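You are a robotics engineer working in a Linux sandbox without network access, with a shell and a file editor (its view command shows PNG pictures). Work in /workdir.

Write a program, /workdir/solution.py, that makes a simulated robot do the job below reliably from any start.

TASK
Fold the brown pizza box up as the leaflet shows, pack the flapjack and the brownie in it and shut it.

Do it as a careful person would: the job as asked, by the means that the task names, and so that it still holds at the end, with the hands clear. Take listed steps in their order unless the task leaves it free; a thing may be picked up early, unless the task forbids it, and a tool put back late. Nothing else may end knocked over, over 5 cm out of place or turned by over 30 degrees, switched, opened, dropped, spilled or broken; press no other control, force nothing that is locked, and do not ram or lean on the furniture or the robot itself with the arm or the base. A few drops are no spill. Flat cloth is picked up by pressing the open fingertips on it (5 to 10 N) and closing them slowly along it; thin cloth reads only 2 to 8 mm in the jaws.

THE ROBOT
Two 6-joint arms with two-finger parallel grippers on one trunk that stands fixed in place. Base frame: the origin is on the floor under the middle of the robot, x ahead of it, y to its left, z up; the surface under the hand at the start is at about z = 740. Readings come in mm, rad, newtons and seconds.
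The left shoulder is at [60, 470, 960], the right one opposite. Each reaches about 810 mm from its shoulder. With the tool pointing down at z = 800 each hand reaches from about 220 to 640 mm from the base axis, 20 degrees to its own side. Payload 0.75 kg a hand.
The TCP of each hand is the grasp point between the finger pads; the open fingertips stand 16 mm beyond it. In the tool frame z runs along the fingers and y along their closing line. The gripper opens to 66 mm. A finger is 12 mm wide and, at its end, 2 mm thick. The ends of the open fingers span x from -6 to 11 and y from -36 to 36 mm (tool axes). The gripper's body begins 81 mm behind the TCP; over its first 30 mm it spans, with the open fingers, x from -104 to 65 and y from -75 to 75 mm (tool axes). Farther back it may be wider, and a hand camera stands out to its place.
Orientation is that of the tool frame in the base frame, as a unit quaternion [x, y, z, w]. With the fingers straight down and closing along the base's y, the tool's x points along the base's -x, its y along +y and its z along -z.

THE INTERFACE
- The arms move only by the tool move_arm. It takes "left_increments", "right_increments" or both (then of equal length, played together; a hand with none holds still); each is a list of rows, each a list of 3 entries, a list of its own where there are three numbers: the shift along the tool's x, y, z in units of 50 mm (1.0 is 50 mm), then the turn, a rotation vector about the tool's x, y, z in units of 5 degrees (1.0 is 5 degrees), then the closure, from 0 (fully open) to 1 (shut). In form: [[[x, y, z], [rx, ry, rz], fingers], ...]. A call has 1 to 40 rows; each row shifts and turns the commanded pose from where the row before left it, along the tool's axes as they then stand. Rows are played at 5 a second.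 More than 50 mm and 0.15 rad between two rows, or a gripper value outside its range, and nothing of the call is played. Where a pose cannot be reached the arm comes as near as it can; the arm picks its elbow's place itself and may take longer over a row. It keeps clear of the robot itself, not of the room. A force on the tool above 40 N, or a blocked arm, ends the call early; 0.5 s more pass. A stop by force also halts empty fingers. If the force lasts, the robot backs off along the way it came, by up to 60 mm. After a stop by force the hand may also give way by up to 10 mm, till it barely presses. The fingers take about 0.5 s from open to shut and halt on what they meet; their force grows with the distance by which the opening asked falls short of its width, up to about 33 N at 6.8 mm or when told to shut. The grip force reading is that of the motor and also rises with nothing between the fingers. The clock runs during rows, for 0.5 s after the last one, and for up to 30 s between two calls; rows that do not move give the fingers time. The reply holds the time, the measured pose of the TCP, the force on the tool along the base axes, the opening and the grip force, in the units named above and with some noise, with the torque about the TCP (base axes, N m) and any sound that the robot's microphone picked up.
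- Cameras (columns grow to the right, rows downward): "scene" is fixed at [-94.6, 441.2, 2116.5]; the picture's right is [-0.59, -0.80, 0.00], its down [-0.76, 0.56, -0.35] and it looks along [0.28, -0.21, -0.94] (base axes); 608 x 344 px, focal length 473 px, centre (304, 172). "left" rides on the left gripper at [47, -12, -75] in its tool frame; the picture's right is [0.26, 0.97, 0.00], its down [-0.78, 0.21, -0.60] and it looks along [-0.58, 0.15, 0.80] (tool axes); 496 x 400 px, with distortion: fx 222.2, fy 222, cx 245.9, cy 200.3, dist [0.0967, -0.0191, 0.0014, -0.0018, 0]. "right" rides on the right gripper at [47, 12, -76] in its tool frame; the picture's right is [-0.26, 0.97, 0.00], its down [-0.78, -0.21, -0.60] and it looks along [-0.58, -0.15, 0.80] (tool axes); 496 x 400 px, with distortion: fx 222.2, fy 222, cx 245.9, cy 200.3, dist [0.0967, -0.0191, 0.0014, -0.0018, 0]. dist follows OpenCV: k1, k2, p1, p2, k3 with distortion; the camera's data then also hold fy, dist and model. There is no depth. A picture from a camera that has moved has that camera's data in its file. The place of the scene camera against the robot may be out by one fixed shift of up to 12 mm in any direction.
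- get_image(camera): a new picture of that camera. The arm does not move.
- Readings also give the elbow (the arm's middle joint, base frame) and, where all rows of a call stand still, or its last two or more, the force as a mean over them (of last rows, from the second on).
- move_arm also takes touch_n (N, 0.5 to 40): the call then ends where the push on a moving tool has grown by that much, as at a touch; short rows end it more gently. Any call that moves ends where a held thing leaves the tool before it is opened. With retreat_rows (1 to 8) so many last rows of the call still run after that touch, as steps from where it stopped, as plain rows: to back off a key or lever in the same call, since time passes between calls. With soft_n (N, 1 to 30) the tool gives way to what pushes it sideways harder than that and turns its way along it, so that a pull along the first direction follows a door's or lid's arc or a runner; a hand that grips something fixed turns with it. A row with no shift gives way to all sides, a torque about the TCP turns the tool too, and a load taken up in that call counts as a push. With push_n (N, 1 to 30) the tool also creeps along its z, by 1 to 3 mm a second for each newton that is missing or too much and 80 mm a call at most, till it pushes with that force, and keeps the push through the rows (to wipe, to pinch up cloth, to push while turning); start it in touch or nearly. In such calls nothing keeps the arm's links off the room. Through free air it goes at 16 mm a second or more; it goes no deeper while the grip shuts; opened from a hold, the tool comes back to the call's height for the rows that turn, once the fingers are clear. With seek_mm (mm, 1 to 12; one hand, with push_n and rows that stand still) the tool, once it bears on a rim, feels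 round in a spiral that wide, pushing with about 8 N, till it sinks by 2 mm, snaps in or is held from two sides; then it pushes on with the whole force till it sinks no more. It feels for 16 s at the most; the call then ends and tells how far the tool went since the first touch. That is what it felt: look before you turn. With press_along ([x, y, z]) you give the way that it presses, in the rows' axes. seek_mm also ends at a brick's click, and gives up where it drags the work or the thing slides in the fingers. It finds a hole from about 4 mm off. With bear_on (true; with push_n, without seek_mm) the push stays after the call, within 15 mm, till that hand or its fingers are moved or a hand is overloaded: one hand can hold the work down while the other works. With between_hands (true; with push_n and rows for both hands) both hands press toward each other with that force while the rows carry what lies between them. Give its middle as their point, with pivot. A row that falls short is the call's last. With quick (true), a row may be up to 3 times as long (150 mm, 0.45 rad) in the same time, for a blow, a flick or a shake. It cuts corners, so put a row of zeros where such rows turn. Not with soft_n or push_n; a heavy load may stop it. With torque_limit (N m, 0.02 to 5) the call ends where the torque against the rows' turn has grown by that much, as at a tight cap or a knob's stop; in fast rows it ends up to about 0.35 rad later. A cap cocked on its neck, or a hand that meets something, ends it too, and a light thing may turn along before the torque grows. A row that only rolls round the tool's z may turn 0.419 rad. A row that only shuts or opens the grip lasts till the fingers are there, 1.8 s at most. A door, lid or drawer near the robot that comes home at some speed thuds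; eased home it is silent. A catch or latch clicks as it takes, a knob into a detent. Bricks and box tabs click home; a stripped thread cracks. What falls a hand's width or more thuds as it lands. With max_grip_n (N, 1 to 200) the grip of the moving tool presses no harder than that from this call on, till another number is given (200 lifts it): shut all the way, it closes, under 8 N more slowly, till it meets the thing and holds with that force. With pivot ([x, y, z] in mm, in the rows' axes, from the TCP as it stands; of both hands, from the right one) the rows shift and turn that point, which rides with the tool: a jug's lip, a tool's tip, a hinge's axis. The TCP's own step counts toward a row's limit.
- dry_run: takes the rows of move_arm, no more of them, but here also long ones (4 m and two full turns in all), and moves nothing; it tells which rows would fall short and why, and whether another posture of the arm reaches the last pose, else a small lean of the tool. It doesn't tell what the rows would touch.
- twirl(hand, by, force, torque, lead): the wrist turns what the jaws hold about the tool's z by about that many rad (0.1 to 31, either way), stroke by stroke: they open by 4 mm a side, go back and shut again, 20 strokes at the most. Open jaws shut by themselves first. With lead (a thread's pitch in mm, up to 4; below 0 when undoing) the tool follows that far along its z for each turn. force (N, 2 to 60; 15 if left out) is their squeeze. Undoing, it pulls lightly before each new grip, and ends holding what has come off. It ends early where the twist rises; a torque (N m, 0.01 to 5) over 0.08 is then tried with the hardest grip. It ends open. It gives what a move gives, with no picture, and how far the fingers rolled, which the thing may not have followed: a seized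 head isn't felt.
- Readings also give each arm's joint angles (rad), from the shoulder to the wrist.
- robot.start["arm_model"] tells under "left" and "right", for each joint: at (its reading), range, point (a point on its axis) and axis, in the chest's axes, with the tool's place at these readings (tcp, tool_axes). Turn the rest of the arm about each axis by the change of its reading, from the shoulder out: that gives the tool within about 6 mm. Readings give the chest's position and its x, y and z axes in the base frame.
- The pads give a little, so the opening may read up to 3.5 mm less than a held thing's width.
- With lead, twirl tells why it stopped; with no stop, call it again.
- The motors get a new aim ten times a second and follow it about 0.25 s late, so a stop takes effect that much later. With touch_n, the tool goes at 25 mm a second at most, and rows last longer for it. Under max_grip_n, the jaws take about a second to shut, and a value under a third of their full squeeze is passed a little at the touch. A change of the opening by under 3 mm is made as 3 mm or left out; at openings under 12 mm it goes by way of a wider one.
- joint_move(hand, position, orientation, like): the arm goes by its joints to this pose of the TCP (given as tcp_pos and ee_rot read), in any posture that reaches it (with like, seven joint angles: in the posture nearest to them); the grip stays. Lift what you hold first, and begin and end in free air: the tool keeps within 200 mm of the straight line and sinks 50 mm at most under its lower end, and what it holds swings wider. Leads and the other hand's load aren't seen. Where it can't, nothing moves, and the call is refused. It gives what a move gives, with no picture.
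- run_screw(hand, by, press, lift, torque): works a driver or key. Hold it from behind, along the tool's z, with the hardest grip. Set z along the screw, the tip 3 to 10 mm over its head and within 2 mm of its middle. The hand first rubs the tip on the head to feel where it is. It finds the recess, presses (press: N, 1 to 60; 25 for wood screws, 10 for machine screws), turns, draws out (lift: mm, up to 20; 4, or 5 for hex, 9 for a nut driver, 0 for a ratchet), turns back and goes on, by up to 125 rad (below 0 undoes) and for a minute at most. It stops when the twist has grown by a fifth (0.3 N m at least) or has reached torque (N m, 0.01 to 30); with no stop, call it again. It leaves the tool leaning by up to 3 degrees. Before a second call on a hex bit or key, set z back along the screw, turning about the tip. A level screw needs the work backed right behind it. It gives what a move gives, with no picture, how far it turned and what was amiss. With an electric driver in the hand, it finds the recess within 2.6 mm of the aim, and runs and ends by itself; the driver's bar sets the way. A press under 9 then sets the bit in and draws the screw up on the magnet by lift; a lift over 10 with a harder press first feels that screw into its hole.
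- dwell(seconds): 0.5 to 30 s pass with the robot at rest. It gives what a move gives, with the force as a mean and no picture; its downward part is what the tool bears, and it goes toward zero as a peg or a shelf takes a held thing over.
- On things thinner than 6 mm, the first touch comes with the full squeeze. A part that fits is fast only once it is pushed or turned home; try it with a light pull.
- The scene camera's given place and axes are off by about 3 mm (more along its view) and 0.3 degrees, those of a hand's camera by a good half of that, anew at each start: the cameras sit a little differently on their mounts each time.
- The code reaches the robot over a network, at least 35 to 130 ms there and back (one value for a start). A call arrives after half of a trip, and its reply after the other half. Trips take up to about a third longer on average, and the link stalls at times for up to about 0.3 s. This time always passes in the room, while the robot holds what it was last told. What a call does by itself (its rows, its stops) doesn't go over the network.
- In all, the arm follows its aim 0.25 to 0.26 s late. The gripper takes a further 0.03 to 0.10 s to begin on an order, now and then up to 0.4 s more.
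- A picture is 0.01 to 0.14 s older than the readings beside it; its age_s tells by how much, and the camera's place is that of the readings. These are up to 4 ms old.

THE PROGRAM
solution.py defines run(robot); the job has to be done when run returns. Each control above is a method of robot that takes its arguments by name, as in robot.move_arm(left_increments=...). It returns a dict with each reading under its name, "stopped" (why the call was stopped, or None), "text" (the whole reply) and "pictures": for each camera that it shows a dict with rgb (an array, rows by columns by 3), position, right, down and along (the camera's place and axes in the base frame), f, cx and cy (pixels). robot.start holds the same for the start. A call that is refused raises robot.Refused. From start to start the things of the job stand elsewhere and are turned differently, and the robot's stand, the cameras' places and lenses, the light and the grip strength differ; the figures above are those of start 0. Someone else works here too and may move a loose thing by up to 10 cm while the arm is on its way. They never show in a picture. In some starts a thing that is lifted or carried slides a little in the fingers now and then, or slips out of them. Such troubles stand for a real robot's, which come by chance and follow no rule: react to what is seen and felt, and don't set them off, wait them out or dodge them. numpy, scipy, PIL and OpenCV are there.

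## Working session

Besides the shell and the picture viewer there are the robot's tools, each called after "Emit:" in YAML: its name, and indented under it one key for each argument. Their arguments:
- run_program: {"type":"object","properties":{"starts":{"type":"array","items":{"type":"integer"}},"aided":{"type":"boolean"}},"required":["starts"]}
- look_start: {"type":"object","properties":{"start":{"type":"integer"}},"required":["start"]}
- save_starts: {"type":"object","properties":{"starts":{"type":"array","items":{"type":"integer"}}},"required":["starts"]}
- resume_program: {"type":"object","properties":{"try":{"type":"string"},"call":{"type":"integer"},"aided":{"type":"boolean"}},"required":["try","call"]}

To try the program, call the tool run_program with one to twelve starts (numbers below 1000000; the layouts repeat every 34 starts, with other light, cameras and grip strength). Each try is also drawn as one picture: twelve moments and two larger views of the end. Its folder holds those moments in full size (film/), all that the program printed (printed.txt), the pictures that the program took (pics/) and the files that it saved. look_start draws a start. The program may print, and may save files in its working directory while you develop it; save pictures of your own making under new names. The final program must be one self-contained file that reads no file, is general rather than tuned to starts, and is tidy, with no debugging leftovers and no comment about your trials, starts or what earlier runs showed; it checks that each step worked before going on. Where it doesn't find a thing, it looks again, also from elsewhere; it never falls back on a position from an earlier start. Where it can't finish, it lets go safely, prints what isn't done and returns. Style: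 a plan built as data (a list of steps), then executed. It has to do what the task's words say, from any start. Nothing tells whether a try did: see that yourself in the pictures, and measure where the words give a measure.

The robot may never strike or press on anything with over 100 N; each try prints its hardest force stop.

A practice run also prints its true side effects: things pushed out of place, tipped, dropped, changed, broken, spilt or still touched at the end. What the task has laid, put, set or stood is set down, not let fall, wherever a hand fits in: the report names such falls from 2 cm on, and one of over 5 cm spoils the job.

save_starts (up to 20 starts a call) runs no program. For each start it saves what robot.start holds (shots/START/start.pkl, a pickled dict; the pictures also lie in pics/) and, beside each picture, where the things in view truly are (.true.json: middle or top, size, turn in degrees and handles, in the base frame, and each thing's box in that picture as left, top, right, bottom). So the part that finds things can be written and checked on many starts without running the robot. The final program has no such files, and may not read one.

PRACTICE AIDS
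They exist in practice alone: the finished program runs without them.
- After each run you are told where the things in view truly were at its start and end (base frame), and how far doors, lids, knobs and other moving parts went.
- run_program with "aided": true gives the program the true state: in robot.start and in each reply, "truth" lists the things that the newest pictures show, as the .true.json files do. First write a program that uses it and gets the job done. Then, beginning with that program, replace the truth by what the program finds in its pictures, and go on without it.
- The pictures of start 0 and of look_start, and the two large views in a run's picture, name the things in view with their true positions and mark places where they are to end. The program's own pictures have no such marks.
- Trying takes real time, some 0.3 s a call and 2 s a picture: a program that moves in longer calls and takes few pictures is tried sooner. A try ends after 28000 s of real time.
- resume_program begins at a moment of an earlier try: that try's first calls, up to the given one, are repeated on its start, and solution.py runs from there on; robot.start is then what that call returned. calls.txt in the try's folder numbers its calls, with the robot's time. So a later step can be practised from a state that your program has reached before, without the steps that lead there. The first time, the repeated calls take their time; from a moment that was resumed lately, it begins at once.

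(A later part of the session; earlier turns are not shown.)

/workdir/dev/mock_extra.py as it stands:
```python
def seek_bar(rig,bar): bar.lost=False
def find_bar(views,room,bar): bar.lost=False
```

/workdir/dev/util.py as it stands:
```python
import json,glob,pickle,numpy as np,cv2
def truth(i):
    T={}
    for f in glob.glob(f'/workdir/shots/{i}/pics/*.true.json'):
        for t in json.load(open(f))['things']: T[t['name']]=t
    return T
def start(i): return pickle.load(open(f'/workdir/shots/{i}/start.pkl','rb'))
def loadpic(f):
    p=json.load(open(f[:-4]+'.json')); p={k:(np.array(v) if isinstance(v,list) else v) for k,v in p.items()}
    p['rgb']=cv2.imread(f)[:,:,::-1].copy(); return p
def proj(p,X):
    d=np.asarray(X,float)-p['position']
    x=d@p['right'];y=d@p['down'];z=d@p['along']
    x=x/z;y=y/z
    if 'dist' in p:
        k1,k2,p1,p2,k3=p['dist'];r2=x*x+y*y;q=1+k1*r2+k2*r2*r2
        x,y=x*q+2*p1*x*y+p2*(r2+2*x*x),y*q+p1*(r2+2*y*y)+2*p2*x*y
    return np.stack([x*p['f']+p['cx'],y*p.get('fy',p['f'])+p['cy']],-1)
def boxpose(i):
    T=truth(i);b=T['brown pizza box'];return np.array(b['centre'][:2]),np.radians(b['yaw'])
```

```bash
cd /workdir; cat dev/ends.py; python3 dev/ends.py 083
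```

```text
"""ends.py RUN: for each start, the picture with both bars packed and the last two pictures"""
import sys,glob,cv2,numpy as np,json
run=sys.argv[1];rows=[]
def score(im):
    "brownie-dark pixels and flapjack-bright pixels in the middle"
    c=im[60:300,110:390].astype(int);b,g,r=c[...,0],c[...,1],c[...,2]
    return ((r>1.25*g)&(r<110)&(r>30)).sum()
for d in sorted(glob.glob(f'/workdir/runs/{run}_start*'),key=lambda s:int(s.split('start')[-1])):
    fs=sorted([f for f in glob.glob(d+'/pics/*.png') if 'scene' not in f],key=lambda f:int(f.split('/')[-1].split('_')[0]))
    ims=[cv2.imread(f) for f in fs[-11:]]
    high=[k for k,f in enumerate(fs[-11:-3]) if json.load(open(f[:-4]+'.json'))['position'][2]>1020]
    k=max(high or [0],key=lambda k:score(ims[k])*(1+k*.1))
    t=[cv2.resize(im[20:340,68:428],(216,192),interpolation=cv2.INTER_AREA) for im in (ims[k],ims[-2],ims[-1])]
    cv2.putText(t[0],d.split('start')[-1],(4,16),0,.55,(0,255,255),2);rows.append(np.hstack(t))
if len(rows)%2: rows.append(rows[0]*0)
cv2.imwrite('/tmp/m.png',np.vstack([np.hstack(rows[k:k+2]) for k in range(0,len(rows),2)]))
```

View /tmp/m.png

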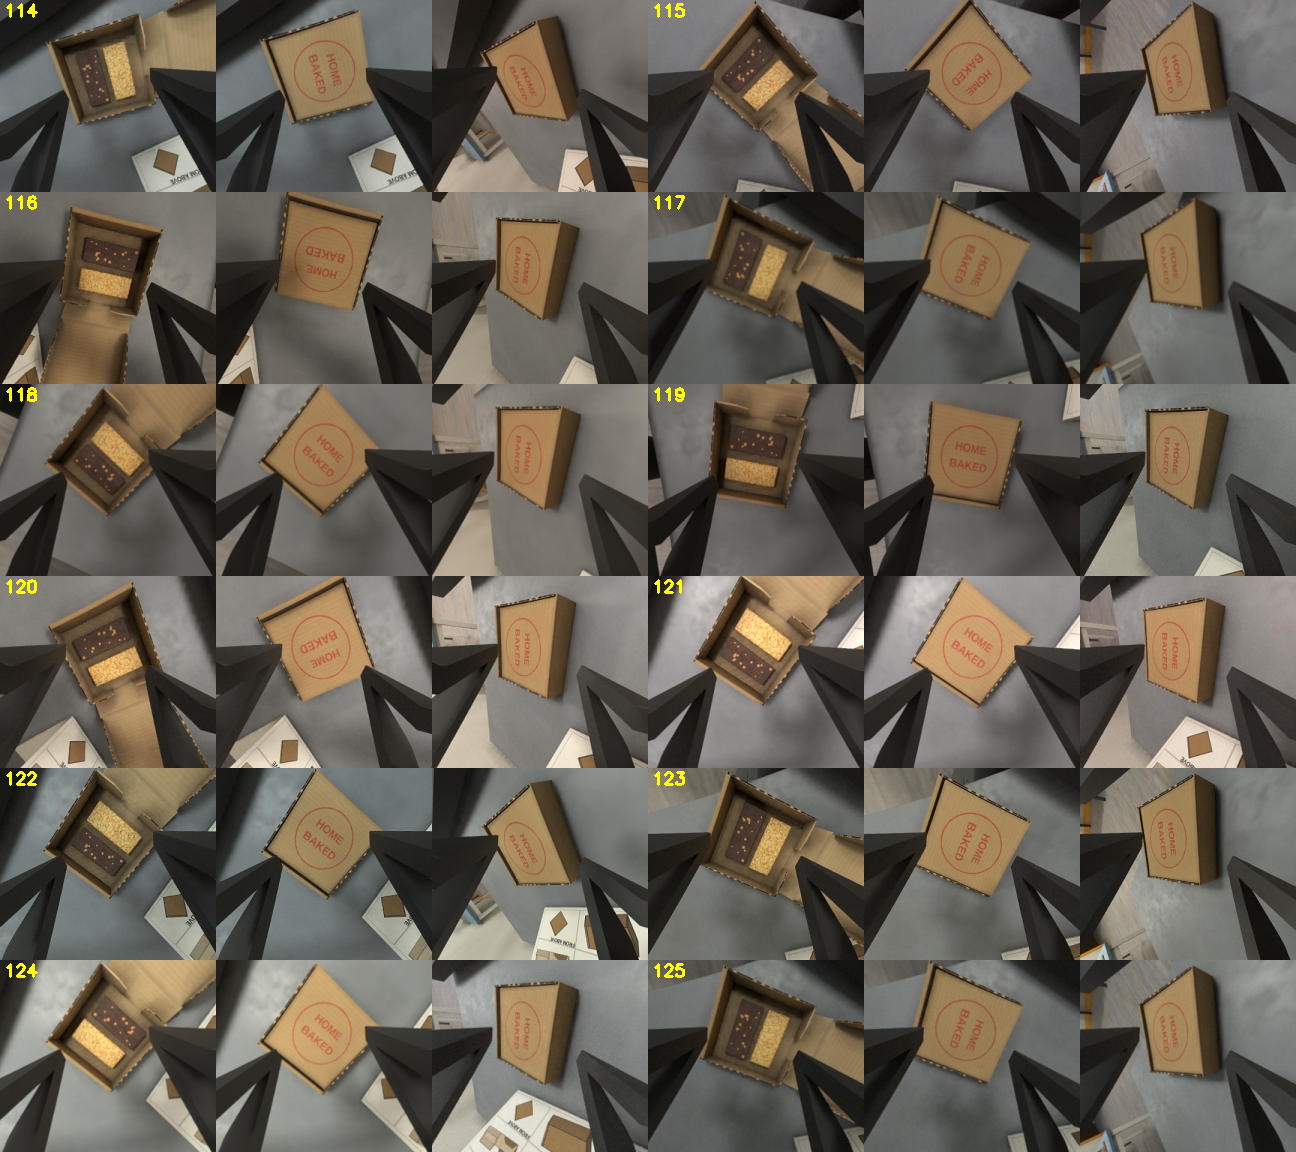

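```bash
cd /workdir; cat > /tmp/t.py <<'E'
from off import *
s=util.start(22)
for n in ('left','right'):
    m=s['arm_model'][n];print(n,np.degrees(m['range']).round(1).tolist(),np.degrees(m['at']).round(1))
E
./py /tmp/t.py; cat dev/mock.py; ls runs/083_start124/pics | tr '\n' ' ' | cut -c1-2500
```

```text
left [[-175.0, 175.0], [-104.0, 70.0], [0.0, 0.0], [2.0, 178.0], [-175.0, 175.0], [-105.0, 126.0], [-175.0, 175.0]] [ 57.8  47.1   0.   30.4   0.1 103.8  57.4]
right [[-175.0, 175.0], [-104.0, 70.0], [0.0, 0.0], [2.0, 178.0], [-175.0, 175.0], [-105.0, 126.0], [-175.0, 175.0]] [  9.6 -12.2   0.  109.4  -0.1  83.9  10.1]
"""mock.py layout... : run solution.py (development build) on an ideal kinematic robot"""
import sys,os,runpy,time,pickle,util,numpy as np
os.makedirs('/tmp/mock',exist_ok=True)
src=open(os.environ.get('SRC','/workdir/solution.py')).read()
for i in map(int,sys.argv[1:]):
    os.makedirs(f'/tmp/mock/{i}',exist_ok=True);os.chdir(f'/tmp/mock/{i}')
    G={'__name__':'sol'};import types;m=types.ModuleType('sol');sys.modules['sol']=m;G=m.__dict__
    tail=src.index('# ======================================================== development only')
    exec(src[:tail],G)
    class Mock:
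        start=util.start(i%34);t=0;soft=False;rows=0
        def reply(s):
            r={'stopped':None,'text':'heard: click' if s.click else '','time_s':s.t}
            for a in s.rig.arms:
                p=a.forward(a.goal)@G['inv'](G['TIP'])
                r.update({a.name+'_tcp_pos':p[:3,3],a.name+'_ee_rot':G['Rotation'].from_matrix(p[:3,:3]).as_quat(),a.name+'_grip_width':max(a.gap,51 if s.soft else 1.8) if a.gap==0 else a.gap,a.name+'_wrist_force':[0,0,0],a.name+'_grasp_force':0})
            return r
        click=False
        def move_arm(s,max_grip_n=None,**kw):
            if max_grip_n: s.soft=max_grip_n<10
            n={len(v) for k,v in kw.items() if 'incr' in k};assert len(n)==1;n=n.pop();assert 1<=n<=40
            for k,v in kw.items():
                if 'incr' in k:
                    for sh,ro,g in v: assert np.linalg.norm(sh)<=1 and np.linalg.norm(ro)*5<=8.59 and 0<=g<=1
            s.t+=n/5+.5;return s.reply()
        def dwell(s,seconds): s.t+=seconds;return s.reply()
        def get_image(s,camera): return {'pictures':{camera:s.start['pictures'][camera]}}
    M=Mock()
    def survey(rig,_):
        M.rig=rig;l,b,bars=pickle.load(open('/workdir/dev/rooms.pkl','rb'))[i%34]
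        for a in sorted(rig.arms,key=lambda a:-a.tip[2,3]): rig.go_home(a)
        rig.room.leaflet=l;rig.room.box=G['Thing'](G['BOX'],b);rig.room.bars=[G['Bar'](n) for n in G['TINTS']];[rig.room.put(b,p) for b,p in zip(rig.room.bars,bars)]
    rnd=np.random.default_rng(i)
    def inspect(rig,guesses,focus=(0,0),*a,**k):
        box=rig.room.box;rig.look_over(G['apply'](box.pose,np.array([[*focus,0]]))[0])
        box.expect_angles(guesses[0],1)
        if guesses==[{}]: box.expect_place(box.state[:3]+rnd.normal(size=3)*[3,3,1],1,1)
    G['survey']=survey;G['inspect']=inspect;G['Rig'].confirm=lambda *a,**k:None
    if os.path.exists('/workdir/dev/mock_extra.py'): exec(open('/workdir/dev/mock_extra.py').read(),G)
    exec(src[tail:],G);G['VERBOSE']=0
    t=time.time();G['run'](M);G['LOG'].close()
    L=open('log.txt').read()
    print(i,'FAIL' if 'FAILED' in L else 'done',f'mem {__import__("resource").getrusage(0).ru_maxrss//1000} cpu {time.time()-t:.0f} robot {M.t:.0f}s calls {G["P"].calls}',*(f'{k} {L.count("  "+k+" ")}' for k in('slide','park','nudge','TROUBLE')),flush=True)
    for l in [l for l in L.splitlines() if 'TROUBLE' in l][:1]: print('    ',l[:150])
    if 'Error' in L: print('    ',L[L.index('FAILED'):][-300:])
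000_left.json 000_left.png 000_right.json 000_right.png 000_scene.json 000_scene.png 004_scene.json 004_scene.png 007_left.json 007_left.png 010_left.json 010_left.png 012_left.json 012_left.png 016_left.json 016_left.png 019_left.json 019_left.png 021_left.json 021_left.png 025_right.json 025_right.png 028_right.json 028_right.png 030_right.json 030_right.png 033_right.json 033_right.png 037_right.json 037_right.png 040_right.json 040_right.png 048_right.json 048_right.png 052_right.json 052_right.png 055_scene.json 055_scene.png 057_right.json 057_right.png 061_left.json 061_left.png 071_left.json 071_left.png 075_right.json 075_right.png 077_right.json 077_right.png 087_right.json 087_right.png 091_right.json 091_right.png 098_left.json 098_left.png 099_left.json 099_left.png 118_left.json 118_left.png 122_left.json 122_left.png 129_right.json 129_right.png 132_left.json 132_left.png 140_right.json 140_right.png 144_left.json 144_left.png 151_right.json 151_right.png 152_right.json 152_right.png 169_right.json 169_right.png 172_right.json 172_right.png 173_right.json 173_right.png 181_right.json 181_right.png 185_left.json 185_left.png 189_right.json 189_right.png 201_right.json 201_right.png 204_left.json 204_left.png 210_right.json 210_right.png 222_right.json 222_right.png 225_right.json 225_right.png 228_left.json 228_left.png 232_right.json 232_right.png 235_left.json 235_left.png 236_left.json 236_left.png 247_right.json 247_right.png 250_right.json 250_right.png 253_right.json 253_right.png 255_right.json 255_right.png 261_right.json 261_right.png 264_left.json 264_left.png 271_right.json 271_right.png 282_right.json 282_right.png 285_right.json 285_right.png 287_left.json 287_left.png 288_left.json 288_left.png 303_right.json 303_right.png 307_left.json 307_left.png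 311_right.json 311_right.png 312_right.json 312_right.png 325_right.json 325_right.png 328_right.json 328_right.png 335_left.json 335_left.png 339_right.json 339_right.png 345_right.json 345_right.png 348_right.json 348_right.png 354_left.json 354_left.png 367_left.json 367_left.png 370_left.json 370_left.png 376_right.json 376_right.png 389_left.json 389_left.png 392_right.json 392_right.png 399_left.json 399_left.png 400_left.json 400_left.png 412_left.json 412_left.png 415_right.json 415_right.png 423_right.json 423_right.png 426_right.json 426_right.png 431_left.json 431_left.png 432_left.json 432_left.png 442_left.json 442_left.png 445_right.json 445_right.png 447_right.json 447
```

```bash
cd /workdir; awk '{printf "%s:%s:%s ", $1,$2,substr($4,1,1)}' runs/083_start124/calls.txt | cut -c1-9000 | fold -w 220 | sed -n '14,34p'; cat runs/083_start124/printed.txt
```

```text
717.0:m 252:720.9:m 253:724.5:d 254:727.4:m 255:729.6:m 256:731.9:m 257:735.8:m 258:738.8:m 259:738.9:g 260:741.7:m 261:751.7:m 262:753.4:m 263:753.5:g 264:756.6:m 265:759.3:m 266:759.4:g 267:759.6:g 268:766.7:m 269:768.
2:m 270:770.4:m 271:779.1:m 272:780.6:m 273:782.6:m 274:787.8:m 275:792.5:m 276:795.4:m 277:798.4:m 278:801.3:m 279:801.4:g 280:804.5:m 281:812.6:m 282:812.8:g 283:816.0:m 284:816.8:m 285:818.1:m 286:820.4:m 287:827.1:m 
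288:829.4:m 289:829.5:g 290:832.0:m 291:866.4:m 292:866.6:g 293:870.2:m 294:871.9:m 295:873.9:m 296:878.2:m 297:881.1:m 298:881.3:g 299:884.1:m 300:889.8:m 301:889.9:g 302:893.2:m 303:894.5:m 304:895.7:m 305:897.0:m 306:
902.3:m 307:902.4:g 308:904.9:m 309:907.1:m 310:909.2:m 311:911.3:m 312:917.2:m 313:924.9:d 314:927.3:m 315:929.7:m 316:933.8:m 317:939.0:m 318:942.0:m 319:942.1:g 320:945.0:m 321:949.7:m 322:949.9:g 323:953.2:m 324:954.
4:m 325:955.7:m 326:956.9:m 327:961.8:m 328:961.9:g 329:964.6:m 330:966.7:m 331:968.6:m 332:970.8:m 333:976.7:m 334:984.3:d 335:986.8:m 336:989.0:m 337:992.1:m 338:996.8:m 339:999.9:m 340:1000.0:g 341:1003.1:m 342:1009.0
:m 343:1009.2:g 344:1012.3:m 345:1013.5:m 346:1014.8:m 347:1016.0:m 348:1018.8:m 349:1018.9:g 350:1019.1:g 351:1021.6:m 352:1023.7:m 353:1025.5:m 354:1027.5:m 355:1033.4:m 356:1041.3:d 357:1043.9:m 358:1046.4:m 359:1050.
8:m 360:1053.5:m 361:1056.8:m 362:1057.0:g 363:1060.2:m 364:1065.4:m 365:1065.5:g 366:1069.0:m 367:1071.2:m 368:1072.1:m 369:1074.1:m 370:1079.0:m 371:1082.7:m 372:1082.8:g 373:1086.3:m 374:1090.9:m 375:1091.0:g 376:1094
.1:m 377:1095.3:m 378:1096.6:m 379:1101.1:m 380:1101.2:g 381:1101.4:g 382:1104.9:m 383:1109.2:m 384:1116.8:d 385:1120.7:m 386:1123.0:m 387:1126.5:m 388:1129.8:m 389:1133.1:m 390:1133.3:g 391:1136.6:m 392:1143.7:m 393:114
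3.8:g 394:1145.1:m 395:1145.3:g 396:1146.8:m 397:1150.1:m 398:1152.0:m 399:1155.7:m 400:1157.5:m 401:1159.1:m 402:1161.0:m 403:1163.1:m 404:1170.5:m 405:1174.1:m 406:1174.2:g 407:1177.7:m 408:1181.4:m 409:1181.5:g 410:11
85.0:m 411:1189.3:m 412:1192.4:m 413:1196.0:m 414:1196.2:g 415:1199.7:m 416:1203.2:m 417:1203.4:g 418:1206.8:m 419:1210.2:m 420:1210.4:g 421:1213.7:m 422:1214.0:g 423:1216.4:m 424:1216.5:g 425:1218.6:m 426:1222.9:m 427:1
223.0:g 428:1227.9:m 429:1230.9:m 430:1231.1:g 431:1234.6:m 432:1234.8:g 433:1238.2:m 434:1254.8:m 435:1254.9:g 436:1256.2:m 437:1256.4:g 438:1257.8:m 439:1260.9:m 440:1262.7:m 441:1266.0:m 442:1267.8:m 443:1269.5:m 444:
1271.3:m 445:1273.4:m 446:1276.7:m 447:1280.2:m 448:1280.4:g 449:1283.9:m 450:1287.5:m 451:1287.7:g 452:1291.1:m 453:1294.5:m 454:1294.6:g 455:1297.9:m 456:1303.5:m 457:1303.7:g 458:1306.8:m 459:1314.7:m 460:1322.2:m 461
:1326.8:d 462:1329.6:m 463:1332.5:m 464:1337.3:m 465:1337.5:g 466:1339.8:m 467:1343.0:m 468:1345.2:m 469:1348.2:m 470:1349.7:m 471:1358.3:d 472:1359.9:m 473:1361.8:m 474:1363.0:m 475:1365.2:m 476:1367.9:m 477:1373.4:m 47
8:1377.0:m 479:1377.1:g 480:1380.6:m 481:1383.9:m 482:1384.0:g 483:1386.7:m 
fold up the right wall: a thing is not where it was
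fold up the right wing: right hand out of reach, approached as far as the arm can: row 1 (row 1: joint 2 at its end (1 is at the shoulder); short by 29.0 mm and 0.052 rad)
pack the flapjack: right hand out of reach, approached as far as the arm can: row 14 (row 14: the arm would meet the robot's body; short by 20.0 mm and 0.052 rad)
The box is folded, packed and shut.
```

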